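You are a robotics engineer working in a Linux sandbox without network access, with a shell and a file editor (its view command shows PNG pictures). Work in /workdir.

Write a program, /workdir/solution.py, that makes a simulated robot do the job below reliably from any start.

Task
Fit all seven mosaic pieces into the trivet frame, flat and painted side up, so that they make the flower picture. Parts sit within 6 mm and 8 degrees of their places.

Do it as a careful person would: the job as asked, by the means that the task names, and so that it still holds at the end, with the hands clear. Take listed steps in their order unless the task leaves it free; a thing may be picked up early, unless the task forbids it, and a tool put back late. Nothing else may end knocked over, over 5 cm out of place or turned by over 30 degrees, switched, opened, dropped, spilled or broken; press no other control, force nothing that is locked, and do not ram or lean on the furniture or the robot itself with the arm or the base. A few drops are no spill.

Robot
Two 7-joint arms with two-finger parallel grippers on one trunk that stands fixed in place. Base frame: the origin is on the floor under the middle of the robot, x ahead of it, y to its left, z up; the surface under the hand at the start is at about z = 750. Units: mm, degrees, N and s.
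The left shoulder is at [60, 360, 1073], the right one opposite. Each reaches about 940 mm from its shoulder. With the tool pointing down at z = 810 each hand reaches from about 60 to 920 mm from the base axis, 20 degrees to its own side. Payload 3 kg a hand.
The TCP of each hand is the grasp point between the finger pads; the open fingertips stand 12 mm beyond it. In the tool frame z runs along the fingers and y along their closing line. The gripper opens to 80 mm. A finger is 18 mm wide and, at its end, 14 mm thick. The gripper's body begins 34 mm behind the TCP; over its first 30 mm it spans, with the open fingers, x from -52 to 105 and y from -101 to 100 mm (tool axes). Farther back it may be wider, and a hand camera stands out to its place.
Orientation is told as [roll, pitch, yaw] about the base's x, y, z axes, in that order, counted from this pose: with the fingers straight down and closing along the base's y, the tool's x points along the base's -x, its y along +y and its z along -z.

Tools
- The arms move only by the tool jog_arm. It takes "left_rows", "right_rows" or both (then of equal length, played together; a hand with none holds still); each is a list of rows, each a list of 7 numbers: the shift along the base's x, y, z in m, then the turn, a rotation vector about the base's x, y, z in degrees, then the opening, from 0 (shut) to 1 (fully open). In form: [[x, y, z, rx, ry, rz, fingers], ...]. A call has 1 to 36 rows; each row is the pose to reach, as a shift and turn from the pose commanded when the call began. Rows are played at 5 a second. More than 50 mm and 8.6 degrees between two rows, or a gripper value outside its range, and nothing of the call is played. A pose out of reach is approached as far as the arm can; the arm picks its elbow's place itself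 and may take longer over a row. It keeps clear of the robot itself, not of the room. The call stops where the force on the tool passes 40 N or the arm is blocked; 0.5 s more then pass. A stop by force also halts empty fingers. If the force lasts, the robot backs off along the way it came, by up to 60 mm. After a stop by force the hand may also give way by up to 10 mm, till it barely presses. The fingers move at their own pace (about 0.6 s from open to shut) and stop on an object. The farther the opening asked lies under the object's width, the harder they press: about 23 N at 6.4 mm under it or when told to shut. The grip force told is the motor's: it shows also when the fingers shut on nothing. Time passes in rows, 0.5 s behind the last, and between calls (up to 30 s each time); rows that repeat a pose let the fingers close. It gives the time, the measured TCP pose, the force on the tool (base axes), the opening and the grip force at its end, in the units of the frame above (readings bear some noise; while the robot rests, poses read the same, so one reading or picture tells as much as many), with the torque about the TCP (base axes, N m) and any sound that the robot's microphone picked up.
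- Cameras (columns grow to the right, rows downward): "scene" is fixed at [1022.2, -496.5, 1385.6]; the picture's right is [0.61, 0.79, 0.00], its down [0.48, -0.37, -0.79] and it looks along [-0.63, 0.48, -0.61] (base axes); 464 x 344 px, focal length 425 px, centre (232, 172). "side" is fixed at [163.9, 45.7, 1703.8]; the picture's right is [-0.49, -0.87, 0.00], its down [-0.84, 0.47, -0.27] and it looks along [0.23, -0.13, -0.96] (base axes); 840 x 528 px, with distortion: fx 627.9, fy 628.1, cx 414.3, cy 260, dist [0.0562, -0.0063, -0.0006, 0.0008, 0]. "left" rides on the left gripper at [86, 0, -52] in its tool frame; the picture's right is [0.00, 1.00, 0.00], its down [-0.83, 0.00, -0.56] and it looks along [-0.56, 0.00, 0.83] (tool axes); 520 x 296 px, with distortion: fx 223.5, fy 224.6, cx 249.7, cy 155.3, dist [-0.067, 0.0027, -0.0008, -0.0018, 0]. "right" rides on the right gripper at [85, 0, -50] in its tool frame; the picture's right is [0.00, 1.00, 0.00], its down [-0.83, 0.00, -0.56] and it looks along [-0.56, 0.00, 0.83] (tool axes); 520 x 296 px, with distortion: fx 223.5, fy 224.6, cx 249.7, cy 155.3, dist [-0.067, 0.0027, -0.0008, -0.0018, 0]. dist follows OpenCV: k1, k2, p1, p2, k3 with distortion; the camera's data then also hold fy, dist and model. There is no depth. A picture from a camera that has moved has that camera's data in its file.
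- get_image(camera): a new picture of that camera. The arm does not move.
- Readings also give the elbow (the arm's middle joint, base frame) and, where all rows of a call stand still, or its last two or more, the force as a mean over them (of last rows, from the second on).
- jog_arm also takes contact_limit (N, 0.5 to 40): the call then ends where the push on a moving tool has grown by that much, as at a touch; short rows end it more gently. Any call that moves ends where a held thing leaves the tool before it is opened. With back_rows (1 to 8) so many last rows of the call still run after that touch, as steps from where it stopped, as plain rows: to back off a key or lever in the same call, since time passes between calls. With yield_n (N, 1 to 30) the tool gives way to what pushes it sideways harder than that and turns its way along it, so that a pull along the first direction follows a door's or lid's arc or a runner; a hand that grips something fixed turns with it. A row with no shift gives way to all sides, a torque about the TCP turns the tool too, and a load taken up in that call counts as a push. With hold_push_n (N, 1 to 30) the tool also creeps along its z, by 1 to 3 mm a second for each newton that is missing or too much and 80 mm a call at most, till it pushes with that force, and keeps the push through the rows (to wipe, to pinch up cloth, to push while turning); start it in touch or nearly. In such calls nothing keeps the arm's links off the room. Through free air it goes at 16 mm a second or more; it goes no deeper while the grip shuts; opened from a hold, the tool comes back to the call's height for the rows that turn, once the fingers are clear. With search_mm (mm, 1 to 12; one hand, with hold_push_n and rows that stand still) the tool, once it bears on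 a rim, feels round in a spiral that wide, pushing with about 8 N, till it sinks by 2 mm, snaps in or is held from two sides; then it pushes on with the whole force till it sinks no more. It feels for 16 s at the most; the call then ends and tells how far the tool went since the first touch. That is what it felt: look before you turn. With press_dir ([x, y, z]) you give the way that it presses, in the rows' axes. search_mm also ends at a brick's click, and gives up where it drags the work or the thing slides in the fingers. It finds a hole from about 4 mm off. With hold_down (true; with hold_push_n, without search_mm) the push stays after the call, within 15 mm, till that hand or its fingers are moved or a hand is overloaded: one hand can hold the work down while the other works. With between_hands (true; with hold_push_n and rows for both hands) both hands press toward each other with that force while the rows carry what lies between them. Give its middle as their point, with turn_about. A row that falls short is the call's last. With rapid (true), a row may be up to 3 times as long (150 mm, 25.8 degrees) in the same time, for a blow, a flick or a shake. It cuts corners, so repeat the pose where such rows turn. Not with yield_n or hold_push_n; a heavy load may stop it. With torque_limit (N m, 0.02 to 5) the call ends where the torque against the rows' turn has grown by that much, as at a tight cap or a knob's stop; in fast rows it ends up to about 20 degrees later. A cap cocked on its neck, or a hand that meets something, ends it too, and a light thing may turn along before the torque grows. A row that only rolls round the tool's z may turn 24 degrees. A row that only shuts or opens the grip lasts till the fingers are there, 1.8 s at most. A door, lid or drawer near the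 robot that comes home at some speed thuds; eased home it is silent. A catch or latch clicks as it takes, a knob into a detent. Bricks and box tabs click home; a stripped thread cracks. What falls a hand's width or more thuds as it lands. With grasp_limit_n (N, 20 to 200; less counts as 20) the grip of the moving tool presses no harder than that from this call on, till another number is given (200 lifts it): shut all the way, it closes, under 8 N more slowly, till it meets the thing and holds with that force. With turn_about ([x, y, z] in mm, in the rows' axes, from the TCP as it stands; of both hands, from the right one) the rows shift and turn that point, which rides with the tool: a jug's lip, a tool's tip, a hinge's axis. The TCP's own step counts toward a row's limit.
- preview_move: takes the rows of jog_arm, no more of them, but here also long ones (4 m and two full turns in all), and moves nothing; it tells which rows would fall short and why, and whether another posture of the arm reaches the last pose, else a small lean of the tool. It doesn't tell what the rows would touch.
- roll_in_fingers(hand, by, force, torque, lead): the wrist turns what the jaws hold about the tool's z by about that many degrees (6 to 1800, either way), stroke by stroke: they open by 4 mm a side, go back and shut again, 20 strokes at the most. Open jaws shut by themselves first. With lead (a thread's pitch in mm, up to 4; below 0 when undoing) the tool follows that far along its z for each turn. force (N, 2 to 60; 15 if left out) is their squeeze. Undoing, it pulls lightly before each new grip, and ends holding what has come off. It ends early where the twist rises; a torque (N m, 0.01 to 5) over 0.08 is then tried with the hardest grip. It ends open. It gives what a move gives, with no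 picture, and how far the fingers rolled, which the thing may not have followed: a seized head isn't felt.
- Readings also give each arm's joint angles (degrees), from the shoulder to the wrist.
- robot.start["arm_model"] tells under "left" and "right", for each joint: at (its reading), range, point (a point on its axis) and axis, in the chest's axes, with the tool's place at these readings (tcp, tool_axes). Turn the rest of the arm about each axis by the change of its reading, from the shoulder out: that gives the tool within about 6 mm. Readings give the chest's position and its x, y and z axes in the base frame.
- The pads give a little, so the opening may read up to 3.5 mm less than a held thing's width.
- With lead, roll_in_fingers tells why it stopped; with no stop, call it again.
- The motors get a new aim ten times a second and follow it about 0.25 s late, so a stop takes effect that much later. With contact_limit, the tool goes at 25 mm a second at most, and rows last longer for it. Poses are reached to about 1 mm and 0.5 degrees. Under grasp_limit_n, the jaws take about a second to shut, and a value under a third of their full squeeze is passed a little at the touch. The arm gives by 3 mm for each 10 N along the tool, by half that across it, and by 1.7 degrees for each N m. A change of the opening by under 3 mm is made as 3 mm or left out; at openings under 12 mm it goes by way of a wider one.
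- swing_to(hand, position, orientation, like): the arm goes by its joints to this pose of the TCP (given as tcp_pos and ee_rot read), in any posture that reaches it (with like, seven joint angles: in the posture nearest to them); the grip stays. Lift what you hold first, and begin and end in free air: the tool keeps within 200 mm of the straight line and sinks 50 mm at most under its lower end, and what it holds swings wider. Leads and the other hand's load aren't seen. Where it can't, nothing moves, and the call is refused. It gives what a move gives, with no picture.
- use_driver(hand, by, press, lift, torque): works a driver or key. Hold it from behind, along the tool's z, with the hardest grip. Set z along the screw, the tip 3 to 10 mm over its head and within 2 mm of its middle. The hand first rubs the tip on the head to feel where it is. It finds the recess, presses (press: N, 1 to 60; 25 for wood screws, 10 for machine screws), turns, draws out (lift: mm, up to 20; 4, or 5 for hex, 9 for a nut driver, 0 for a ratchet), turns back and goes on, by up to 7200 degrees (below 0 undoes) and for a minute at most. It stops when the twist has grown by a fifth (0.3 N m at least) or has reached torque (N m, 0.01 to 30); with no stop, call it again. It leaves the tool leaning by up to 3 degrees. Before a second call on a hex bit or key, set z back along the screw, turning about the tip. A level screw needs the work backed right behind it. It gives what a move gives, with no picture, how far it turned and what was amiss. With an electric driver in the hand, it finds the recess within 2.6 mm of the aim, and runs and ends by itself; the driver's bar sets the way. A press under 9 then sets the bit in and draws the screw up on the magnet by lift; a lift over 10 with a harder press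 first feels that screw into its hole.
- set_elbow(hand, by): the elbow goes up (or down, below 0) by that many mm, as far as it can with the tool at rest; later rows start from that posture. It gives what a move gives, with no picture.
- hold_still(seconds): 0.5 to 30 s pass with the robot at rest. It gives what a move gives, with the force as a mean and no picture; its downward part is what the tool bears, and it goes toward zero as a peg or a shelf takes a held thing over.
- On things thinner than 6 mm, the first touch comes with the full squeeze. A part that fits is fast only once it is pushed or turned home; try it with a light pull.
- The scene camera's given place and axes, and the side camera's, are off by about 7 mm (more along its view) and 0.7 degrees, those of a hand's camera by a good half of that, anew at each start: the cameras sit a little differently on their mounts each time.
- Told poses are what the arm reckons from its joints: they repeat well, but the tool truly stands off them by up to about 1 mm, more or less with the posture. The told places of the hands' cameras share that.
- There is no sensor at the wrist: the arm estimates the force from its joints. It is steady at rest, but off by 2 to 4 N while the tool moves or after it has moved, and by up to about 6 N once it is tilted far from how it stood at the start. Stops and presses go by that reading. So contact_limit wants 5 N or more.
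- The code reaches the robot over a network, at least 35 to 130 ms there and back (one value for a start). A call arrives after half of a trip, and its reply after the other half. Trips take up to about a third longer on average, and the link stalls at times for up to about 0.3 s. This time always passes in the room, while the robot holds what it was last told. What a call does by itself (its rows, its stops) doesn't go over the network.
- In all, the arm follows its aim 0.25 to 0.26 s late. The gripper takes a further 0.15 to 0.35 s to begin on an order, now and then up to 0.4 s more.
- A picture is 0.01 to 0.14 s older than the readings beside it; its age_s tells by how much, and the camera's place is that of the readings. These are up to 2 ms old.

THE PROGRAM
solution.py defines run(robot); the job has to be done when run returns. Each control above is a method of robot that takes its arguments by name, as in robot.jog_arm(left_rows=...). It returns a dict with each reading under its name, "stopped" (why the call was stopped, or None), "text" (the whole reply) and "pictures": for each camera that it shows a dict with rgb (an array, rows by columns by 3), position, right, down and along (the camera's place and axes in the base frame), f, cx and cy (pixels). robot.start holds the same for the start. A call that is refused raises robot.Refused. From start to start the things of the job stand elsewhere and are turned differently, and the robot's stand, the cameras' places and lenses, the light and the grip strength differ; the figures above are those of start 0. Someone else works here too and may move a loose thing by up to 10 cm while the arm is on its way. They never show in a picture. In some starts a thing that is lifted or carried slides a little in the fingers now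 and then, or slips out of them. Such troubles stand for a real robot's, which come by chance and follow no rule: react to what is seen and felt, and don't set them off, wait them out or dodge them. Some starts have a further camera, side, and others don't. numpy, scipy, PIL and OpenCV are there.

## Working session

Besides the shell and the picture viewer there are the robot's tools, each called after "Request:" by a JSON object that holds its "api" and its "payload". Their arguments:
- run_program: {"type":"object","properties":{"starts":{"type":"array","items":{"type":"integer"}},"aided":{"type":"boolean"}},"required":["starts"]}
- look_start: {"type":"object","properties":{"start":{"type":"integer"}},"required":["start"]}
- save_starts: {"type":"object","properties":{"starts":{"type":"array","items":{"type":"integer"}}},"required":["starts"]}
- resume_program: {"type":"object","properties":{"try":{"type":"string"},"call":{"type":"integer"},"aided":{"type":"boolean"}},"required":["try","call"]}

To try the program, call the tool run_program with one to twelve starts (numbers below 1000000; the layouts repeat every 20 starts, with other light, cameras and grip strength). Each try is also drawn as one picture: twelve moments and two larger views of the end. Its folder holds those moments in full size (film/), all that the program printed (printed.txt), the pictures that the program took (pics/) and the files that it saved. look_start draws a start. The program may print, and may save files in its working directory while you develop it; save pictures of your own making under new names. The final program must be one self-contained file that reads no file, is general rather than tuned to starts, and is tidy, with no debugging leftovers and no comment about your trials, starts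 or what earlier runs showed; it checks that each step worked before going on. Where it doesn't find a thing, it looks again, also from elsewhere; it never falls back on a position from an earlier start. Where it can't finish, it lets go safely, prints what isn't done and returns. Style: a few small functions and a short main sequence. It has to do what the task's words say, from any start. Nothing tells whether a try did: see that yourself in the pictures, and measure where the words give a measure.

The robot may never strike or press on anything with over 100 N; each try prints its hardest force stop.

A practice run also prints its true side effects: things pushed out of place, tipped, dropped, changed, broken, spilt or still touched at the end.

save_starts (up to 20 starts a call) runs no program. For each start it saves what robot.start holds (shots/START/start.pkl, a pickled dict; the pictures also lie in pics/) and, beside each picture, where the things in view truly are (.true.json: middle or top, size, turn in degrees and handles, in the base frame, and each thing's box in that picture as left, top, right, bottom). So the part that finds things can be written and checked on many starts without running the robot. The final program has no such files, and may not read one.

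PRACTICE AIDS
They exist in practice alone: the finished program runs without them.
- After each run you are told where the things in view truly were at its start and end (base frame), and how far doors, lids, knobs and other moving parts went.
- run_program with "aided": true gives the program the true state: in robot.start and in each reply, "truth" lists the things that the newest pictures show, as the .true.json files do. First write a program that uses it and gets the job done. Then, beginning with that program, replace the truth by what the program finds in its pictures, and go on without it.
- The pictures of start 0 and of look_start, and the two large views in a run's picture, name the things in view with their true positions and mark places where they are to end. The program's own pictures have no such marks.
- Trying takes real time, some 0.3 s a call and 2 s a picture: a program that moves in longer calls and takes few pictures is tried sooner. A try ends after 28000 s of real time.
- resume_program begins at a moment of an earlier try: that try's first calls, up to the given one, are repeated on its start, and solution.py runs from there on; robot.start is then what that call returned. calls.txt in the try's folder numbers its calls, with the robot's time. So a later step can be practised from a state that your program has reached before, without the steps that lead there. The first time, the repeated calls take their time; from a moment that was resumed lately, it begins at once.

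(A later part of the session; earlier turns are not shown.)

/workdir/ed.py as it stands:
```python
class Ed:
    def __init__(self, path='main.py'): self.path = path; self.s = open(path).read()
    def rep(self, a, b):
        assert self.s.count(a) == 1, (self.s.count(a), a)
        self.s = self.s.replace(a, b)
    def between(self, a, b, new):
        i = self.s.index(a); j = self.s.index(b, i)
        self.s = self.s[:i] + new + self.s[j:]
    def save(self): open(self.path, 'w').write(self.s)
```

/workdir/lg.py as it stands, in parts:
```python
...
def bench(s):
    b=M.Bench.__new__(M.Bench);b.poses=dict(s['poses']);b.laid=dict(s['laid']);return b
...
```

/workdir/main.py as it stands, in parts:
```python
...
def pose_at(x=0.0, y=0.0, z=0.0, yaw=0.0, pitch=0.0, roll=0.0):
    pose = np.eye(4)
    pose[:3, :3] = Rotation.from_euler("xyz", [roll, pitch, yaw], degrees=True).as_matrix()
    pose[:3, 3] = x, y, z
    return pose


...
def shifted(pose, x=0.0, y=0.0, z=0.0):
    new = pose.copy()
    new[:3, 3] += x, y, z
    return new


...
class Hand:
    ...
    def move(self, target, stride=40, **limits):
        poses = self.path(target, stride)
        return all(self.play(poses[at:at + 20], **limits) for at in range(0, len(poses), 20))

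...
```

```bash
cd /workdir && sed -n 800,1130p main.py; cat debug.txt; cat inject.txt; cat sh.sh brief.sh
```

```text
        if picture := bench.call(hand).look_at(middle[:3, 3], 290, yaw):
            for name in [FRAME, *bench.loose()]:
                leans = LEANS if turn >= len(OUTLOOKS) and name not in [FRAME, *bench.poses] else ()
                seen = bench.spot(picture, name, middle, FLAT if name == FRAME else FREE, 240, leans)
                if convincing(seen) and len(seen.points) > 180:
                    yield name, settled(seen)


def settled(seen):
    """From afar heights are vague: what seems to lie about flat on the table is taken to do so."""
    here, eye = seen.pose[:3, 3], seen.picture.pose[:3, 3]
    if abs(here[2] - TOP) > 5 or tilt_of(seen.pose) > 8:
        return seen
    return seen._replace(pose=pose_at(*eye + (here - eye) * (eye[2] - TOP) / (eye[2] - here[2]), yaw_of(seen.pose)))


def adopt(bench, found):
    """Gives each thing its best sighting. A faint one counts only on a free spot of the table."""
    sure = set(bench.laid)
    for name, seen in sorted(found, key=lambda pair: (pair[0] != FRAME, -merit(pair[1]))):
        taken = [pose for other, pose in bench.things(FRAME).items() if other in sure]
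        free = seen.pose[2, 3] == TOP and all(norm((seen.pose - pose)[:3, 3]) > 22 for pose in taken)
        if name not in sure and (name == FRAME or free or seen.score > 0.85):
            bench.poses[name] = seen.pose
            sure.add(name)
            if name == FRAME:
                bench.set_frame(seen.pose)


def survey(bench):
    """Looks over the table till all things are accounted for. What isn't seen stays where it was."""
    found, known = [], bench.poses
    for turn in range(2 * len(OUTLOOKS)):
        for hand in bench.hands:
            found += sightings(bench, hand, turn)
        bench.poses = dict(known)
        adopt(bench, found)
        if FRAME not in bench.poses and turn >= len(OUTLOOKS) - 1:
            bench.laid = {}
        missing = [name for name in [FRAME, *bench.loose()] if name not in bench.poses]
        if not missing:
            break
    if FRAME in missing or (missing and missing[0] == bench.loose()[0] and not bench.strays()):
        raise Stuck("Not found: " + ", ".join(missing) + ".")
    if bench.zone is None:
        bench.zone = hull([footprint(name, pose) for name, pose in bench.poses.items()])


def examine(bench, name):
    """Makes out how a piece has come to lie, from close by and aslant."""
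    pictures = bench.views(bench.things()[name][:3, 3], 150, (0, 15))
    return bench.seek(name, islice(pictures, 4), FREE, 70, LEANS, clear=1.88).pose


def inspect(bench):
    """Measures from above how the frame stands, and against it how the pieces sit."""
    whole = bench.seek(FRAME, islice(bench.views(bench.poses[FRAME][:3, 3], 175, (28, 20)), 4), FLAT)
    whole.picture.pose = shifted(whole.picture.pose, z=TOP - whole.pose[2, 3])
    bench.set_frame(whole.pose)
    if bench.origin is None:
        bench.origin = whole.pose[:2, 3]
    poses = {name: pose for name, pose in bench.things(FRAME).items() if bench.seated(name, pose, 4)}
    uncovered = all(name in poses for name in bench.strays())
    for name, pose in poses.items():
        if convincing(seen := bench.spot(whole.picture, name, levelled(pose, SEATED), FLAT, 5)):
            poses[name] = seen.pose
        elif uncovered and name in bench.laid:
            poses[name] = examine(bench, name)
    bench.enclose([footprint(name, pose) for name, pose in poses.items() if bench.seated(name, pose)])
    for name, pose in poses.items():
        bench.note(name, pose)


def sample_piece(bench, hand):
    """A piece that this hand sees clearly and reaches with ease."""
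    for turn in range(len(OUTLOOKS)):
        found = [(merit(seen) - hand.effort(pose_at(*seen.pose[:3, 3])) / 10, name, seen.pose)
                 for name, seen in sightings(bench, hand, turn) if name != FRAME]
        worth, name, pose = max(found, key=lambda option: option[0], default=(0, None, None))
        if worth > 1.4:
            return name, levelled(pose, TOP)
    raise Stuck(f"The {hand.name} hand finds no piece within its reach.")


def calibrate(bench, hand):
    """Feels the height of a piece, then finds from all round it how the camera truly sits."""
    name, pose = sample_piece(bench, hand)
    height_error, shots = hand.touch(pose_at(*pose[:3, 3])), []
    hand.go(shifted(hand.aim, z=40))
    for distance, yaw in ((230, -20), (140, 30), (140, -40), (140, -110)):
        picture = hand.look_at(pose[:3, 3], distance, yaw)
        if picture and convincing(seen := bench.spot(picture, name, pose, LEVEL)):
            shots.append((picture.pose, seen))

    def misfits(values):
        lying = nudged(pose, np.r_[values[6:8], height_error, 0, 0, values[8]])
        errors = [values[:6] / (10, 10, 20, 1, 1, 1)]
        for told, seen in shots:
            seen.picture.pose = told @ nudged(np.eye(4), values[:6])
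            errors.append(seen.picture.misfit(lying, seen.points, seen.pixels, seen.normals))
        return np.concatenate(errors)

    result = least_squares(misfits, np.zeros(9))
    if len(shots) < 3 or result.fun.std() > 0.7:
        raise Again(f"The {hand.name} camera's pictures of the {name} don't agree.")
    hand.height_error, hand.mount = height_error, nudged(np.eye(4), result.x[:6])
    hand.aim, hand.calibrated = shifted(hand.aim, z=-height_error), True


# ---------------------------------------------------------------------------- moving the things

def grasp(bench, name, plan):
    """Shuts the fingers on a thing, after a close look if it is a piece. Returns the hand."""
    hand, grips = bench.call(bench.hands[plan.arm]), PARTS[name].grips
    grip, width = grips.poses[plan.grip], grips.widths[plan.grip]
    bench.attempt = name, plan
    hand.opening = width + 2 * PLAY
    hand.go(shifted(bench.poses[name] @ grip, z=40))
    if name != FRAME:
        bench.poses[name] = bench.seek(name, hand.glances()).pose
    if bench.headroom(name, bench.poses[name], 0.5)[plan.grip] < 0:
        raise Again(f"There is no room to take the {name} as planned.")
    hand.go(bench.poses[name] @ pose_at(z=12) @ grip, 15)
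    if hand.ease(bench.poses[name] @ grip) > 1.2:
        raise Again(f"The fingers met something beside the {name}.")
    hand.set_jaws(0)
    if not width - 5 < hand.width() < width + 1.5:
        raise Again(f"The fingers didn't get a proper hold of the {name}.")
    hand.held, hand.load, hand.source = name, inv(hand.pose()) @ bench.poses[name], hand.aim
    return hand


def carry(bench, hand, target):
    """Takes the held piece, just clear of everything, to above the target."""
    def overhang(pose):
        return 50 * np.sin(np.radians(tilt_of(pose)))
    pose, others = hand.pose() @ hand.load, bench.things(hand.held).values()
    height = max(SEATED, *(other[2, 3] + overhang(other) for other in others)) + THICK + 8
    hand.go(shifted(hand.aim, z=max(height + overhang(pose) - pose[2, 3], 0)), 12)
    hand.go(levelled(target, height) @ inv(hand.load), 25)


def check_load(bench, hand):
    """Sees how the piece sits in the fingers by now, and returns the picture."""
    for picture in hand.glances() if hand.holds_piece() else []:
        if convincing(seen := bench.spot(picture, hand.held, hand.pose() @ hand.load), outline=0.7):
            bench.poses[hand.held], hand.load = seen.pose, inv(hand.pose()) @ seen.pose
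            return picture
    raise Again(f"The {hand.held} isn't seen in the fingers.")


def release(bench, hand):
    if hand.held:
        bench.poses[hand.held], hand.held = hand.pose() @ hand.load, None
    hand.set_jaws(hand.opening or min(hand.width() + 2 * PLAY + 1, 80))
    hand.move(shifted(hand.aim, z=45), 15)


def set_down(bench, name, plan):
    """Moves a piece to a free spot on the table."""
    hand = grasp(bench, name, plan)
    carry(bench, hand, plan.target)
    check_load(bench, hand)
    if hand.ease(shifted(plan.target, z=-1) @ inv(hand.load)) > 4:
        bench.shunned.append(footprint(name, plan.target))
        raise Again(f"The {name} came down on something.")
    release(bench, hand)
    bench.poses[name] = bench.seek(name, hand.glances()).pose


def follow_mosaic(bench, picture):
    """Places the frame by the laid pieces, as this hand sees them."""
    if bench.laid:
        seen = picture.fit(bench.mosaic(), bench.poses[FRAME], FREE, bench.solids(FRAME, bench.poses[FRAME]))
        if convincing(seen) and len(seen.points) > 150:
            bench.set_frame(seen.pose)


def lower(bench, hand, drop):
    """Feels the held piece down past its neighbours, then past the rim. Tells whether it went in."""
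    def ease(pose, height):
        return hand.ease(shifted(pose, z=max(height, drop) if drop else height) @ inv(hand.load)) < 1.5
    among, within = entry(bench, hand.held, 2, 0), entry(bench, hand.held, 0, 1.5)
    hand.go(shifted(among, z=THICK + 3) @ inv(hand.load), 5)
    if not (ease(among, RECESS + 2) and ease(within, RECESS + 2) and ease(within, 1.5)):
        return False
    if drop < 2.5:
        ease(snug(bench, hand.held), 1.5)
        ease(snug(bench, hand.held), -0.7)
    return True


def lay(bench, name, plan):
    """Brings a piece into its place and lets go."""
    hand, drop = grasp(bench, name, plan), bench.drops(name)[plan.grip]
    for _ in range(2):
        carry(bench, hand, bench.place(name))
        follow_mosaic(bench, check_load(bench, hand))
        if lower(bench, hand, drop):
            return release(bench, hand)
    raise Again(f"The {name} doesn't go in.")


def slide(bench, name, targets):
    """Presses lightly on a piece with the fingertips and draws it from target to target."""
    start = bench.poses[name]
    ways = product(bench.hands, [pose_at(*start[:3, 3], pitch=pitch) for pitch in (0, -15)])
    hand, tips = min(ways, key=lambda way: way[0].effort(way[1] @ pose_at(z=TIP)) + tilt_of(way[1]))
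    bench.call(hand).touch(tips)
    first = hand.aim
    for target in targets:
        hand.move(shifted(hand.aim, *(target - start + first - hand.aim)[:2, 3]), 2, hold_push_n=6)
    bench.poses[name] = shifted(start, *(hand.aim - first)[:2, 3])
    hand.move(shifted(hand.aim, z=45))
    bench.poses[name] = examine(bench, name)


def draw_frame_near(bench):
    """Slides the frame a little closer, should some place in it be out of reach."""
    target, swept = plan_frame(bench)
    if np.allclose(target, bench.poses[FRAME]):
        return
    for name in in_the_way(bench, swept):
        plan = plan_aside(bench, name, 0, [swept])
        if plan.cost == np.inf:
            return
        set_down(bench, name, plan)
    plan = cheapest(bench.taking(FRAME) + bench.efforts(FRAME, target))
    if plan.cost < np.inf:
        hand = grasp(bench, FRAME, plan)
        hand.go(shifted(hand.aim, *(target - bench.poses[FRAME])[:2, 3]), 5)
        release(bench, hand)
        inspect(bench)


def advance(bench):
    """Clears away a stray piece, or else brings the next piece into its place or nearer to it."""
    strays = bench.strays()
    if not strays:
        draw_frame_near(bench)
    name = [*strays, *bench.loose()][0]
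    if name not in bench.poses:
        raise Again(f"The {name} has yet to be found.")
    bench.retouches[name] += norm((bench.poses[name] - bench.place(name))[:3, 3]) < 5
    due = name == bench.loose()[0] and len(strays) < 2
    plan = plan_piece(bench, name) if due else plan_aside(bench, name, 0)
    if plan.cost == np.inf:
        slide(bench, name, plan_slide(bench, name))
    elif plan.target is None:
        lay(bench, name, plan)
    else:
        set_down(bench, name, plan)
    bench.attempt, bench.doubts[name][:] = None, 0


def let_go(bench):
    """Puts back a piece that a hand still holds, and lifts both hands clear."""
    for hand in bench.hands:
        if hand.held or hand.aim[2, 3] < TOP + 45:
            hand.set_jaws(hand.opening)
            if hand.holds_piece():
                hand.move(shifted(hand.aim, z=max(hand.source[2, 3] + 30 - hand.aim[2, 3], 0)), 12)
                hand.move(shifted(hand.source, z=30), 25)
                hand.ease(shifted(hand.source, z=-4))
            release(bench, hand)


def doubt(bench):
    """Makes grips like the one that has just failed dearer; a second failure rules them out."""
    if bench.attempt:
        (name, plan), bench.attempt = bench.attempt, None
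        turns = PARTS[name].grips.poses[:, :3, :3]
        bench.doubts[name] += 8 * (np.abs(turns[:, :, 1] @ turns[plan.grip, :, 1]) > 0.99)
        bench.doubts[name][plan.arm] += 4 * np.isclose(turns, turns[plan.grip]).all((1, 2))


def assemble(bench):
    for hand in bench.hands:
        if not hand.calibrated:
            calibrate(bench, hand)
    survey(bench)
    for _ in range(5 * len(PIECES)):
        for name in bench.strays():
            bench.poses[name] = examine(bench, name)
        inspect(bench)
        if not bench.loose():
            return
        advance(bench)
    raise Stuck("Some pieces can't be brought to sit right.")


def run(robot):
    bench = Bench(robot)
    for _ in range(20):
        try:
            assemble(bench)
            break
        except Again as trouble:
            print(trouble)
            doubt(bench)
        except (Stuck, robot.Refused) as trouble:
            print(trouble)
            break
        finally:
            let_go(bench)
    for hand in bench.hands:
        hand.park()
    print("Not laid: " + ", ".join(bench.loose()) + "." if bench.loose() else "The mosaic is complete.")


# ======== debug
import pickle, time, builtins
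np.set_printoptions(suppress=True, precision=1, linewidth=200)
LOG = []; CALLS = [0]; TRUTH = [None]; DBG = open('dbg.txt', 'w')
def dbg(*a): builtins.print(*a, file=DBG, flush=True)
def print(*a): builtins.print(f'[{CALLS[0]}]', *[str(x)[:110] for x in a]); dbg('!!!', *a)
def _wrap(fn, before=None, after=None):
    def w(*a, **k):
        if before: before(*a, **k)
        r = fn(*a, **k)
        if after: after(r, *a, **k)
        return r
    return w
def _p(pose): return f"({pose[0,3]:.1f},{pose[1,3]:.1f},{pose[2,3]:.1f} yaw {yaw_of(pose):.1f} tilt {tilt_of(pose):.1f})"
def _look(r, h):
    LOG.append(dict(hand=h.name, pic=Picture(r.lens, r.pose.copy(), r.fingers), tool=h.pose(), spots=[], truth=TRUTH[0], call=CALLS[0], rim=None)); LOG[-1]['pic'].rgb = None
Hand.look = _wrap(Hand.look, None, _look)
def _play(r, h, poses, **k):
    if h.reading['stopped'] or not r: dbg(f"    [{CALLS[0]}] stop:", str(h.reading['stopped'])[:90], step_between(poses[-1], h.pose()), h.reading[h.name + '_contact_force'], 'w', h.width())
Hand.play = _wrap(Hand.play, None, _play)
Hand.ease = _wrap(Hand.ease, None, lambda r, h, t: dbg(f"    [{CALLS[0]}] ease", step_between(t, h.pose()), 'F', h.reading[h.name + '_contact_force'], 'w', h.width()))
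_spot = Bench.spot
def _spot2(b, pic, name, guess, *a):
    rec = dict(name=name, guess=guess, poses=dict(b.poses), laid=dict(b.laid), seen=None, args=a); LOG[-1]['spots'].append(rec)
    r = rec['seen'] = _spot(b, pic, name, guess, *a)
    far = len(a) > 1 and a[1] == 240
    if merit(r) > 1.15 or (r and not far): dbg(f"    pic{len(LOG)-1} {name:13} {r.score:.2f}/{r.outline:.2f} n{len(r.points)}", '' if far else step_between(guess, r.pose), _p(r.pose))
    elif not far: dbg(f"    pic{len(LOG)-1} {name:13} NONE")
    return r
Bench.spot = _spot2
def _grasp(b, name, plan):
    g = PARTS[name].grips
    dbg(f"[{CALLS[0]}] t={max(h.reading['clock'] for h in b.hands)} GRASP {name} {b.hands[plan.arm].name} cost {plan.cost:.1f} w {g.widths[plan.grip]:.1f} grip", _p(g.poses[plan.grip]), 'to', 'place' if plan.target is None else _p(plan.target))
grasp = _wrap(grasp, _grasp, lambda h, *a: dbg('    width', h.width(), h.reading[h.name + '_gripper_force'], 'yaw', round(yaw_of(h.aim))))
entry = _wrap(entry, None, lambda r, b, n, *a: dbg('    entry', step_between(PIECES[n].home, inv(b.poses[FRAME]) @ r)[[0, 1, 5]], 'gap', b.gaps(n, r)[:4].min().round(1), b.gaps(n, r)[4:].min().round(1)))
_fm = follow_mosaic
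def follow_mosaic(b, pic):
    old = b.poses[FRAME]; _fm(b, pic); dbg('    follow', step_between(old, b.poses[FRAME])[[0, 1, 5]])
slide = _wrap(slide, lambda b, n, t: print('SLIDE', n, _p(b.poses[n]), [(x - b.poses[n])[:2, 3] for x in t]))
examine = _wrap(examine, lambda b, n: dbg(f'[{CALLS[0]}] EXAMINE', n), lambda r, b, n: dbg('    ->', _p(r), 'seated' if b.seated(n, r) else 'NOT SEATED', step_between(b.place(n), r) if FRAME in b.poses else ''))
survey = _wrap(survey, None, lambda r, b: dbg(f'[{CALLS[0]}] SURVEY', *[f"\n    {n} {_p(p)}" for n, p in b.poses.items()], list(b.laid)))
calibrate = _wrap(calibrate, None, lambda r, b, h: dbg('CALIB', h.name, round(h.height_error, 2), step_between(np.eye(4), h.mount).round(2).tolist()))
def _ferr(b):
    t = [x for x in TRUTH[0] or [] if x['name'] == FRAME]; f = b.poses[FRAME]
    return t and np.r_[f[:2, 3] - t[0]['centre'][:2], (yaw_of(f) - t[0]['yaw'] + 45) % 90 - 45]
_enc = Bench.enclose
def _enc2(b, f):
    old = b.poses[FRAME]; _enc(b, f); dbg('    enclose', (b.poses[FRAME] - old)[:2, 3], 'frame err', _ferr(b))
Bench.enclose = _enc2
inspect = _wrap(inspect, None, lambda r, b: dbg('    LAID', *[f"{n[:5]}{step_between(PIECES[n].home, s)[[0, 1, 5]]}" for n, s in b.laid.items()], 'strays', b.strays()))
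_run = run
def run(robot):
    t = time.time()
    class R:
        start = robot.start; Refused = robot.Refused
        def jog_arm(self, **k): CALLS[0] += 1; return robot.jog_arm(**k)
        def get_image(self, **k):
            CALLS[0] += 1; r = robot.get_image(**k); TRUTH[0] = r.get('truth'); return r
    try: _run(R())
    finally:
        pickle.dump([{**d, 'pic': vars(d['pic']), 'spots': [{**s, 'seen': s['seen'] and tuple(s['seen']._replace(picture=None))} for s in d['spots']]} for d in LOG], open('log.pkl', 'wb'))
        print('real', round(time.time() - t), 'cpu', round(time.process_time()), 'pictures', len(LOG))

# ======== injected drops (development only)
RNG = [None]; DROPS = [0]
_carry = carry
def carry(bench, hand, target):
    if RNG[0] is None: RNG[0] = np.random.default_rng(int(abs(hand.robot.start['left_tcp_pos'][0] * 10)) + SEED)
    rng = RNG[0]
    into = norm((target - bench.poses[FRAME])[:2, 3]) < 70
    if into and DROPS[0] < 3 and len(bench.laid) >= 4 + DROPS[0] and rng.random() < 0.85:
        DROPS[0] += 1
        share = rng.choice([4, 6, 9, 12, 18, 25, 35, 50]) / max(norm((target - bench.poses[hand.held])[:2, 3]), 70)
        step = step_between(target, bench.poses[hand.held])
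        where = nudged(target, np.r_[share * step[:2], 0, 0, 0, share * step[5]])
        _carry(bench, hand, where)
        print('INJECT', hand.held, (where - target)[:2, 3], round(share * step[5]))
        hand.set_jaws(min(hand.width() + 10, 80)); hand.go(shifted(hand.aim, z=25)); hand.set_jaws(0)
        hand.aim = shifted(hand.aim, z=-0.01)
        raise Again('injected drop')
    _carry(bench, hand, target)
SEED = 0
#!/bin/bash
# sh.sh RUN from to : compact view of dbg between call numbers
awk -v a=$2 -v b=$3 '{ if (match($0, /^ *\[[0-9]+\]/)) { s=$0; sub(/^ *\[/,"",s); sub(/\].*/,"",s); c=s+0 } if (c>=a && c<=b) print }' runs/$1/dbg.txt | grep -vE "pic[0-9]+ .* n[0-9]+  \(" | sed 's/stopped in row [0-9]* ([a-z]* hand): //; s/the force on the tool changed by as much as was asked;[a-z ]*/touch /' | cut -c1-170
#!/bin/bash
./sh.sh $1 $2 $3 | grep -E "GRASP|!!!|LAID|SLIDE|frame err|stop|pic[0-9]+ trivet|$4xxxx" | cut -c1-175
```

```bash
cd /workdir && cat > /tmp/e.py <<'EOF'
from ed import Ed
e=Ed()
e.rep('''    start = bench.poses[name]
    ways = product(bench.hands, [pose_at(*start[:3, 3], pitch=pitch) for pitch in (0, -15)])
''','''    ways = product(bench.hands, [pose_at(*bench.poses[name][:3, 3], pitch=pitch) for pitch in (0, -15)])
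''')
e.rep('''    first = hand.aim
    for target in targets:
        hand.move(shifted(hand.aim, *(target - start + first - hand.aim)[:2, 3]), 2, hold_push_n=6)
    bench.poses[name] = shifted(start, *(hand.aim - first)[:2, 3])
''','''    for target in targets:
        pose, start = bench.poses[name], hand.aim
        hand.move(shifted(start, *(target - pose)[:2, 3]), 2, hold_push_n=6)
        bench.poses[name] = shifted(pose, *(hand.aim - start)[:2, 3])
''')
e.save()
EOF
PYTHONPATH=. python /tmp/e.py && cp main.py main_v5.py && cat main.py debug.txt > solution.py && python -c "import solution" && rm -f dbg.txt
```

```text
(no output)
```

Request:
{"api": "run_program", "payload": {"starts": [209,229,201,203,206,210,212,218]}}

```text
start 209: the program ran to its end; ended at 376 s after 219 calls; force stops 0; side effects: none; picture: runs/025_start209/film.png
truly, at the start (base frame, mm): trivet frame middle [819.0, -85.0, 756.0], turned 106.0 degrees; mosaic piece middle [670.0, -340.0, 756.0], turned 113.0 degrees; mosaic piece middle [666.0, -215.0, 756.0], turned 0.0 degrees; mosaic piece middle [684.0, 186.0, 756.0], turned -7.0 degrees; mosaic piece middle [617.0, 92.0, 756.0], turned 168.0 degrees; mosaic piece middle [693.0, 79.0, 756.0], turned 171.0 degrees; mosaic piece middle [775.0, -309.0, 756.0], turned 89.0 degrees; mosaic piece middle [646.0, -94.0, 756.0], turned -140.0 degrees; new tea light middle [930.0, 60.0, 761.0], turned -90.0 degrees; new tea light middle [942.0, 115.0, 761.0], turned -90.0 degrees
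truly, at the end (base frame, mm): trivet frame middle [775.0, -95.0, 756.0], turned 105.0 degrees; mosaic piece middle [773.0, -100.0, 764.0], turned -75.0 degrees; mosaic piece middle [801.0, -46.0, 764.0], turned -75.0 degrees; mosaic piece middle [821.0, -95.0, 764.0], turned -75.0 degrees; mosaic piece middle [813.0, -130.0, 764.0], turned -74.0 degrees; mosaic piece middle [749.0, -144.0, 764.0], turned -75.0 degrees; mosaic piece middle [726.0, -86.0, 764.0], turned -74.0 degrees; mosaic piece middle [737.0, -60.0, 764.0], turned -75.0 degrees
truly, parts that move: pink booklet cover turns from 0 (shut) to 178 (open) degrees: -0 at the start, -0 to -0 on the way, -0 at the end
[160] SLIDE top petals (820.8,-91.3,769.8 yaw -74.8 tilt 0.0) [array([ 0. , -0.3]), array([3.3, 0.6])]
[219] The mosaic is complete.
[219] real 372 cpu 50 pictures 54

start 229: the program ran to its end; ended at 589 s after 307 calls; force stops 0; side effects: none; picture: runs/025_start229/film.png
truly, at the start (base frame, mm): trivet frame middle [819.0, -85.0, 756.0], turned 106.0 degrees; mosaic piece middle [670.0, -340.0, 756.0], turned 113.0 degrees; mosaic piece middle [666.0, -215.0, 756.0], turned 0.0 degrees; mosaic piece middle [684.0, 186.0, 756.0], turned -7.0 degrees; mosaic piece middle [617.0, 92.0, 756.0], turned 168.0 degrees; mosaic piece middle [693.0, 79.0, 756.0], turned 171.0 degrees; mosaic piece middle [775.0, -309.0, 756.0], turned 89.0 degrees; mosaic piece middle [646.0, -94.0, 756.0], turned -140.0 degrees
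truly, at the end (base frame, mm): trivet frame middle [776.0, -96.0, 756.0], turned 105.0 degrees; mosaic piece middle [774.0, -101.0, 764.0], turned -75.0 degrees; mosaic piece middle [801.0, -47.0, 764.0], turned -75.0 degrees; mosaic piece middle [822.0, -94.0, 764.0], turned -75.0 degrees; mosaic piece middle [814.0, -130.0, 764.0], turned -75.0 degrees; mosaic piece middle [750.0, -144.0, 764.0], turned -74.0 degrees; mosaic piece middle [726.0, -86.0, 764.0], turned -75.0 degrees; mosaic piece middle [738.0, -61.0, 764.0], turned -74.0 degrees
truly, parts that move: pink booklet cover turns from 0 (shut) to 178 (open) degrees: -0 at the start, -0 to -0 on the way, -0 at the end
[85] The right hand didn't get there: stopped in row 16 (right hand): the held thing left the tool; the commanded p
[178] The right hand didn't get there: stopped in row 2 (right hand): the held thing left the tool; the commanded po
[203] The right hand didn't get there: stopped in row 9 (right hand): the held thing left the tool; the commanded po
[243] SLIDE top petals (822.5,-92.3,769.9 yaw -75.1 tilt 0.0) [array([-0. ,  0.1]), array([3.2, 0.7])]
[307] The mosaic is complete.
[307] real 549 cpu 89 pictures 80

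start 201: the program ran to its end; ended at 381 s after 215 calls; force stops 0; side effects: none; picture: runs/025_start201/film.png
truly, at the start (base frame, mm): trivet frame middle [727.0, 6.0, 756.0], turned -154.0 degrees; mosaic piece middle [588.0, -301.0, 756.0], turned -24.0 degrees; mosaic piece middle [574.0, 138.0, 756.0], turned 98.0 degrees; mosaic piece middle [783.0, 275.0, 756.0], turned -25.0 degrees; mosaic piece middle [595.0, 214.0, 756.0], turned -76.0 degrees; mosaic piece middle [582.0, 304.0, 756.0], turned 0.0 degrees; mosaic piece middle [616.0, -196.0, 756.0], turned 140.0 degrees; mosaic piece middle [685.0, -302.0, 756.0], turned 85.0 degrees; new tea light middle [892.0, 215.0, 761.0], turned -90.0 degrees; new tea light middle [880.0, 160.0, 761.0], turned -90.0 degrees
truly, at the end (base frame, mm): trivet frame middle [727.0, 6.0, 756.0], turned -155.0 degrees; mosaic piece middle [725.0, 1.0, 764.0], turned -65.0 degrees; mosaic piece middle [744.0, 58.0, 764.0], turned -65.0 degrees; mosaic piece middle [773.0, 15.0, 764.0], turned -65.0 degrees; mosaic piece middle [770.0, -22.0, 764.0], turned -65.0 degrees; mosaic piece middle [710.0, -45.0, 764.0], turned -65.0 degrees; mosaic piece middle [677.0, 6.0, 764.0], turned -65.0 degrees; mosaic piece middle [683.0, 34.0, 764.0], turned -64.0 degrees
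truly, parts that move: lighter trigger slides from 0 (shut) to 8 (open) mm: -0 at the start, -0 to -0 on the way, -0 at the end; pink booklet cover turns from 0 (shut) to 178 (open) degrees: -0 at the start, -0 to -0 on the way, -0 at the end
[215] The mosaic is complete.
[215] real 381 cpu 50 pictures 52

start 203: the program ran to its end; ended at 380 s after 225 calls; force stops 0; side effects: none; picture: runs/025_start203/film.png
truly, at the start (base frame, mm): trivet frame middle [693.0, 177.0, 756.0], turned -95.0 degrees; mosaic piece middle [604.0, -150.0, 756.0], turned 17.0 degrees; mosaic piece middle [773.0, 25.0, 756.0], turned 175.0 degrees; mosaic piece middle [752.0, 347.0, 756.0], turned 65.0 degrees; mosaic piece middle [655.0, 381.0, 756.0], turned -180.0 degrees; mosaic piece middle [578.0, 321.0, 756.0], turned 0.0 degrees; mosaic piece middle [710.0, -125.0, 756.0], turned 116.0 degrees; mosaic piece middle [566.0, 27.0, 756.0], turned -15.0 degrees; pink booklet cover middle [937.0, -260.0, 753.0], turned to -0.0 degrees (shut 0.0, open 178.0); pink booklet middle [937.0, -259.0, 751.0], turned -98.0 degrees; lid middle [1055.0, -90.0, 969.0], turned -50.0 degrees
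truly, at the end (base frame, mm): trivet frame middle [695.0, 178.0, 756.0], turned -95.0 degrees; mosaic piece middle [691.0, 175.0, 764.0], turned -95.0 degrees; mosaic piece middle [737.0, 215.0, 764.0], turned -95.0 degrees; mosaic piece middle [739.0, 162.0, 764.0], turned -95.0 degrees; mosaic piece middle [718.0, 132.0, 764.0], turned -95.0 degrees; mosaic piece middle [654.0, 142.0, 764.0], turned -95.0 degrees; mosaic piece middle [652.0, 204.0, 764.0], turned -96.0 degrees; mosaic piece middle [673.0, 224.0, 764.0], turned -95.0 degrees
truly, parts that move: pink booklet cover turns from 0 (shut) to 178 (open) degrees: -0 at the start, -0 to -0 on the way, -0 at the end; lighter trigger slides from 0 (shut) to 8 (open) mm: -0 at the start, -0 to -0 on the way, -0 at the end
[225] The mosaic is complete.
[225] real 369 cpu 54 pictures 59

start 206: the program ran to its end; ended at 431 s after 248 calls; force stops 0; side effects: none; picture: runs/025_start206/film.png
truly, at the start (base frame, mm): trivet frame middle [692.0, 21.0, 756.0], turned -170.0 degrees; mosaic piece middle [595.0, -353.0, 756.0], turned 95.0 degrees; mosaic piece middle [545.0, 40.0, 756.0], turned 18.0 degrees; mosaic piece middle [683.0, 247.0, 756.0], turned -140.0 degrees; mosaic piece middle [684.0, 160.0, 756.0], turned -91.0 degrees; mosaic piece middle [565.0, 197.0, 756.0], turned -162.0 degrees; mosaic piece middle [704.0, -225.0, 756.0], turned 57.0 degrees; mosaic piece middle [560.0, -193.0, 756.0], turned 130.0 degrees; lid middle [1005.0, -240.0, 969.0], turned -50.0 degrees
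truly, at the end (base frame, mm): trivet frame middle [694.0, 22.0, 756.0], turned -170.0 degrees; mosaic piece middle [692.0, 18.0, 764.0], turned -80.0 degrees; mosaic piece middle [724.0, 69.0, 764.0], turned -80.0 degrees; mosaic piece middle [740.0, 19.0, 764.0], turned -80.0 degrees; mosaic piece middle [728.0, -16.0, 764.0], turned -80.0 degrees; mosaic piece middle [663.0, -23.0, 764.0], turned -80.0 degrees; mosaic piece middle [648.0, 36.0, 764.0], turned -81.0 degrees; mosaic piece middle [659.0, 60.0, 764.0], turned -80.0 degrees
truly, parts that move: lighter trigger slides from 0 (shut) to 8 (open) mm: -0 at the start, -0 to -0 on the way, -0 at the end; pink booklet cover turns from 0 (shut) to 178 (open) degrees: -0 at the start, -0 to -0 on the way, -0 at the end
[96] The left hand didn't get there: stopped in row 6 (left hand): the held thing left the tool; the commanded pose
[248] The mosaic is complete.
[248] real 406 cpu 67 pictures 64

start 210: the program ran to its end; ended at 481 s after 254 calls; force stops 0; side effects: none; picture: runs/025_start210/film.png
truly, at the start (base frame, mm): trivet frame middle [748.0, -9.0, 756.0], turned 13.0 degrees; mosaic piece middle [583.0, 2.0, 756.0], turned -20.0 degrees; mosaic piece middle [752.0, 169.0, 756.0], turned -55.0 degrees; mosaic piece middle [762.0, 295.0, 756.0], turned 65.0 degrees; mosaic piece middle [654.0, 158.0, 756.0], turned 9.0 degrees; mosaic piece middle [675.0, 263.0, 756.0], turned -168.0 degrees; mosaic piece middle [647.0, -179.0, 756.0], turned -97.0 degrees; mosaic piece middle [599.0, -350.0, 756.0], turned -84.0 degrees; new tea light middle [892.0, 215.0, 761.0], turned -90.0 degrees; new tea light middle [880.0, 160.0, 761.0], turned -90.0 degrees
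truly, at the end (base frame, mm): trivet frame middle [721.0, -25.0, 756.0], turned 14.0 degrees; mosaic piece middle [718.0, -29.0, 764.0], turned -75.0 degrees; mosaic piece middle [748.0, 24.0, 764.0], turned -76.0 degrees; mosaic piece middle [767.0, -25.0, 764.0], turned -76.0 degrees; mosaic piece middle [757.0, -61.0, 764.0], turned -76.0 degrees; mosaic piece middle [693.0, -72.0, 764.0], turned -76.0 degrees; mosaic piece middle [671.0, -14.0, 764.0], turned -76.0 degrees; mosaic piece middle [683.0, 11.0, 764.0], turned -76.0 degrees
truly, parts that move: lighter trigger slides from 0 (shut) to 8 (open) mm: -0 at the start, -0 to -0 on the way, -0 at the end; pink booklet cover turns from 0 (shut) to 178 (open) degrees: -0 at the start, -0 to -0 on the way, -0 at the end
[208] The right hand didn't get there: stopped in row 9 (right hand): the held thing left the tool; the commanded po
[254] The mosaic is complete.
[254] real 476 cpu 84 pictures 66

start 212: the program ran to its end; ended at 360 s after 211 calls; force stops 0; side effects: none; picture: runs/025_start212/film.png
truly, at the start (base frame, mm): trivet frame middle [606.0, -47.0, 756.0], turned -76.0 degrees; mosaic piece middle [594.0, -354.0, 756.0], turned 166.0 degrees; mosaic piece middle [731.0, -189.0, 756.0], turned -113.0 degrees; mosaic piece middle [654.0, 191.0, 756.0], turned -168.0 degrees; mosaic piece middle [539.0, 210.0, 756.0], turned -6.0 degrees; mosaic piece middle [680.0, 106.0, 756.0], turned 143.0 degrees; mosaic piece middle [719.0, -327.0, 756.0], turned 46.0 degrees; mosaic piece middle [560.0, -227.0, 756.0], turned -68.0 degrees; new tea light middle [842.0, 115.0, 761.0], turned -90.0 degrees; new tea light middle [830.0, 60.0, 761.0], turned -90.0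 degrees
truly, at the end (base frame, mm): trivet frame middle [608.0, -47.0, 756.0], turned -76.0 degrees; mosaic piece middle [606.0, -52.0, 764.0], turned -76.0 degrees; mosaic piece middle [635.0, 1.0, 764.0], turned -76.0 degrees; mosaic piece middle [654.0, -47.0, 764.0], turned -76.0 degrees; mosaic piece middle [646.0, -83.0, 764.0], turned -76.0 degrees; mosaic piece middle [581.0, -95.0, 764.0], turned -76.0 degrees; mosaic piece middle [559.0, -38.0, 764.0], turned -76.0 degrees; mosaic piece middle [571.0, -13.0, 764.0], turned -76.0 degrees
truly, parts that move: lighter trigger slides from 0 (shut) to 8 (open) mm: -0 at the start, -0 to -0 on the way, -0 at the end; pink booklet cover turns from 0 (shut) to 178 (open) degrees: -0 at the start, -0 to -0 on the way, -0 at the end
[211] The mosaic is complete.
[211] real 342 cpu 50 pictures 53

start 218: the program ran to its end; ended at 403 s after 223 calls; force stops 0; side effects: none; picture: runs/025_start218/film.png
truly, at the start (base frame, mm): trivet frame middle [696.0, 167.0, 756.0], turned 101.0 degrees; mosaic piece middle [691.0, -94.0, 756.0], turned -111.0 degrees; mosaic piece middle [589.0, -13.0, 756.0], turned 128.0 degrees; mosaic piece middle [699.0, 355.0, 756.0], turned 51.0 degrees; mosaic piece middle [515.0, 241.0, 756.0], turned 19.0 degrees; mosaic piece middle [605.0, 326.0, 756.0], turned -36.0 degrees; mosaic piece middle [712.0, -277.0, 756.0], turned -41.0 degrees; mosaic piece middle [573.0, -200.0, 756.0], turned -137.0 degrees; new tea light middle [842.0, 265.0, 761.0], turned -90.0 degrees; new tea light middle [830.0, 210.0, 761.0], turned -90.0 degrees; candle snuffer middle [948.0, 311.0, 759.0], turned -90.0 degrees; amber candle holder middle [900.0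, 150.0, 767.0], turned -90.0 degrees
truly, at the end (base frame, mm): trivet frame middle [696.0, 167.0, 756.0], turned 102.0 degrees; mosaic piece middle [693.0, 163.0, 764.0], turned -78.0 degrees; mosaic piece middle [724.0, 214.0, 764.0], turned -79.0 degrees; mosaic piece middle [742.0, 165.0, 764.0], turned -78.0 degrees; mosaic piece middle [731.0, 130.0, 764.0], turned -78.0 degrees; mosaic piece middle [667.0, 121.0, 764.0], turned -78.0 degrees; mosaic piece middle [647.0, 179.0, 764.0], turned -79.0 degrees; mosaic piece middle [660.0, 204.0, 764.0], turned -78.0 degrees
truly, parts that move: lighter trigger slides from 0 (shut) to 8 (open) mm: -0 at the start, -0 to -0 on the way, -0 at the end; pink booklet cover turns from 0 (shut) to 178 (open) degrees: -0 at the start, -0 to -0 on the way, -0 at the end
[223] The mosaic is complete.
[223] real 371 cpu 51 pictures 54
```

View /workdir/runs/025_start209/film.png

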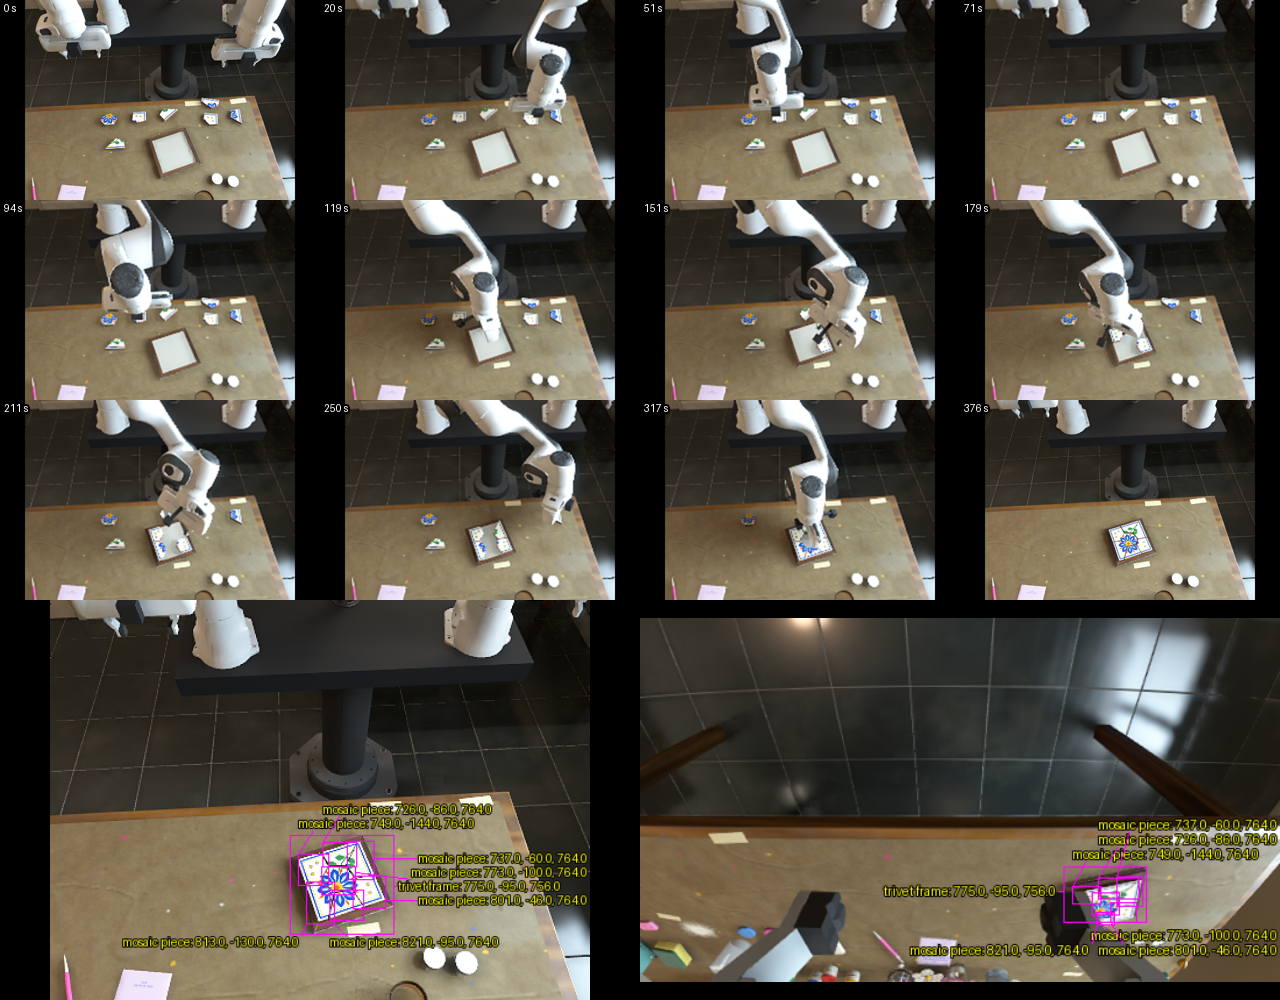

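```bash
cd /workdir && ./sh.sh 025_start209 135 175; ls runs/025_start209 runs/025_start209/film
```

```text
[135] EXAMINE leaves
    pic34 leaves        0.93/0.85 n274 [-1.5  0.   1.3  0.7  1.4 -0.2] (740.3,-54.1,771.9 yaw -74.9 tilt 1.6)
    pic35 leaves        1.00/1.00 n296 [-0.2  0.  -1.   0.3 -0.1 -0.1] (741.5,-54.1,769.6 yaw -74.8 tilt 0.3)
    -> (741.5,-54.1,769.6 yaw -74.8 tilt 0.3) seated [-0.5  1.6 -0.4  0.3 -0.  -0.1]
    pic36 trivet frame  0.99/0.98 n1031 [-1.1  1.1 -0.2  0.1  0.1 -0.1] (773.9,-95.6,761.8 yaw -74.8 tilt 0.2)
    pic36 leaves        1.00/1.00 n285 [-0.6  0.   0.4  0.1  0.  -0.1] (740.9,-54.1,770.4 yaw -74.9 tilt 0.1)
    pic36 side petals   0.97/0.93 n342 [-0.   0.  -0.1 -0.   0.1  0. ] (812.0,-136.3,769.9 yaw -74.8 tilt 0.1)
    pic36 three dots    0.99/0.99 n347 [ 0.  -0.   0.1  0.   0.  -0.1] (746.4,-147.2,770.1 yaw -74.9 tilt 0.0)
    pic36 two dots      1.00/1.00 n341 [-0.  -0.2  0.3  0.1  0.  -0.1] (800.4,-43.9,770.3 yaw -75.1 tilt 0.1)
    enclose [0. 0.] frame err []
    LAID leave[-0.5  0.  -0.1] side [0.9 0.2 0. ] three[ 0.9 -0.6 -0.1] two d[-0.3  0.9 -0.3] strays []
[141] t=244.6 GRASP top petals right cost 52.3 w 57.3 grip (-5.6,3.4,9.9 yaw 58.3 tilt 15.0) to place
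    pic37 top petals    0.92/0.95 n282 [-0.7 -0.2 -1.3 -0.9  1.7  0.5] (679.4,188.9,762.6 yaw -6.3 tilt 0.6)
    [145] ease [ 0.3  0.1  0.1  0.1 -0.1 -0.1] F [-0.6, -3.0, 0.3] w 65.0
    width 56.1 27.1 yaw 52
    pic38 top petals    0.90/0.74 n257 [ 0.2 -0.6 -0.1  0.   0.  -0.1] (822.2,-91.9,790.2 yaw -74.6 tilt 0.0)
    follow [-0.1  0.4  0.1]
    entry [0.4 0.3 0. ] gap 0.7 2.4
    entry [ 0.1 -1.7 -0. ] gap 2.7 1.6
    [151] ease [-0.3 -0.1 -0.   0.   0.1  0.1] F [-0.5, -3.1, 1.5] w 56.1
    [152] ease [-0.3  0.3  0.3  0.1  0.   0.1] F [1.3, -3.7, 0.8] w 56.1
    [153] ease [ 0.  -0.1 -0.7  0.1  0.1  0.1] F [0.7, -4.1, 1.5] w 56.1
[155] EXAMINE top petals
    pic39 top petals    0.97/0.92 n296 [-0.1 -0.1 -3.7 -0.8 -0.4 -0.3] (820.4,-91.5,770.8 yaw -74.9 tilt 0.7)
    -> (820.4,-91.5,770.8 yaw -74.9 tilt 0.7) seated [-1.7 -0.7  0.8 -0.7 -0.3 -0.2]
    pic40 trivet frame  0.99/0.98 n1324 [ 0.4 -0.3  0.2  0.   0.1 -0.1] (774.2,-95.4,762.2 yaw -74.8 tilt 0.1)
    pic40 top petals    0.96/0.92 n295 [ 0.4  0.2 -0.2 -0.   0.   0.1] (820.8,-91.3,769.8 yaw -74.8 tilt 0.0)
    pic40 leaves        1.00/0.99 n295 [ 0.1 -0.   0.2 -0.   0.  -0. ] (741.3,-54.0,770.2 yaw -74.9 tilt 0.0)
    pic40 side petals   0.97/0.92 n341 [ 0.  -0.  -0.2 -0.   0.1 -0. ] (812.4,-136.1,769.8 yaw -74.7 tilt 0.1)
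    pic40 three dots    0.99/0.98 n346 [-0.  -0.  -0.   0.   0.   0.1] (746.8,-147.1,770.0 yaw -74.8 tilt 0.0)
    pic40 two dots      1.00/1.00 n341 [-0.   0.1 -0.3 -0.  -0.   0.1] (800.7,-43.6,769.7 yaw -74.9 tilt 0.1)
    enclose [0. 0.] frame err []
    LAID leave[-0.4  0.1 -0.1] side [1.  0.2 0. ] three[ 1.  -0.6 -0. ] two d[-0.5  0.9 -0.1] strays ['top petals']
    entry [ 0.1 -1.7  0. ] gap 2.7 1.7
!!! SLIDE top petals (820.8,-91.3,769.8 yaw -74.8 tilt 0.0) [array([ 0. , -0.3]), array([3.3, 0.6])]
    [163] stop: touch [-0.  -0.5 10.7  0.1  0.1 -0.2] [-0.4, -2.5, 2.2] w 0.0
    [163] ease [-0.  -0.5 10.7  0.1  0.1 -0.2] F [-0.4, -2.5, 2.2] w 0.0
[166] EXAMINE top petals
    pic41 top petals    0.98/0.96 n300 [-0.9 -0.6  1.5 -0.3 -0.6 -0. ] (823.1,-91.3,771.2 yaw -74.8 tilt 0.7)
    -> (823.1,-91.3,771.2 yaw -74.8 tilt 0.7) seated [ 0.7 -0.2  1.2 -0.3 -0.6 -0. ]
[168] EXAMINE top petals
    pic42 top petals    0.98/0.96 n300 [ 0.2  0.  -0.4  0.1  0.  -0. ] (823.3,-91.2,770.8 yaw -74.8 tilt 0.6)
    -> (823.3,-91.2,770.8 yaw -74.8 tilt 0.6) seated [ 0.8 -0.1  0.8 -0.2 -0.6 -0. ]
    pic43 trivet frame  0.99/0.98 n1326 [0.1 0.  0.1 0.1 0.2 0. ] (774.3,-95.4,762.1 yaw -74.8 tilt 0.2)
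    pic43 top petals    0.98/0.96 n300 [-0.1  0.2  0.3  0.  -0.   0. ] (823.2,-91.0,770.3 yaw -74.8 tilt 0.0)
    pic43 leaves        1.00/0.99 n295 [ 0.  -0.   0.3  0.   0.   0. ] (741.4,-53.9,770.3 yaw -74.9 tilt 0.0)
    pic43 side petals   0.98/0.96 n346 [-0.   0.   0.  -0.   0.1  0. ] (812.4,-136.1,770.0 yaw -74.7 tilt 0.1)
    pic43 three dots    0.99/0.98 n346 [0.1 0.  0.2 0.  0.1 0. ] (746.9,-147.0,770.2 yaw -74.8 tilt 0.1)
    pic43 two dots      1.00/1.00 n341 [ 0.  -0.1  0.   0.   0.   0. ] (800.7,-43.7,770.0 yaw -74.9 tilt 0.0)
    enclose [0. 0.] frame err []
    LAID top p[ 0.1  0.6 -0. ] leave[-0.4  0.2 -0.1] side [0.9 0.2 0. ] three[ 0.9 -0.5 -0. ] two d[-0.4  0.9 -0.1] strays []
[172] t=296.1 GRASP stem right cost 12.7 w 41.4 grip (6.0,4.4,6.5 yaw 0.0 tilt 0.0) to place
    pic44 stem          0.98/0.96 n317 [-0.2  1.2 -0.4  0.2 -0.1  0.2] (778.2,-303.0,761.6 yaw 88.8 tilt 0.2)
runs/025_start209:
calls.txt
dbg.txt
film
film.png
log.pkl
pics
printed.txt
solution.py

runs/025_start209/film:
00_0s.png
01_20s.png
02_51s.png
03_71s.png
04_94s.png
05_119s.png
06_151s.png
07_179s.png
08_211s.png
09_250s.png
10_317s.png
11_376s.png
```

```bash
cd /workdir && sed -i 's/^SEED = .*/SEED = 7/' inject.txt && cat main.py debug.txt inject.txt > solution.py && python -c "import solution" && rm -f dbg.txt
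```

```text
(no output)
```

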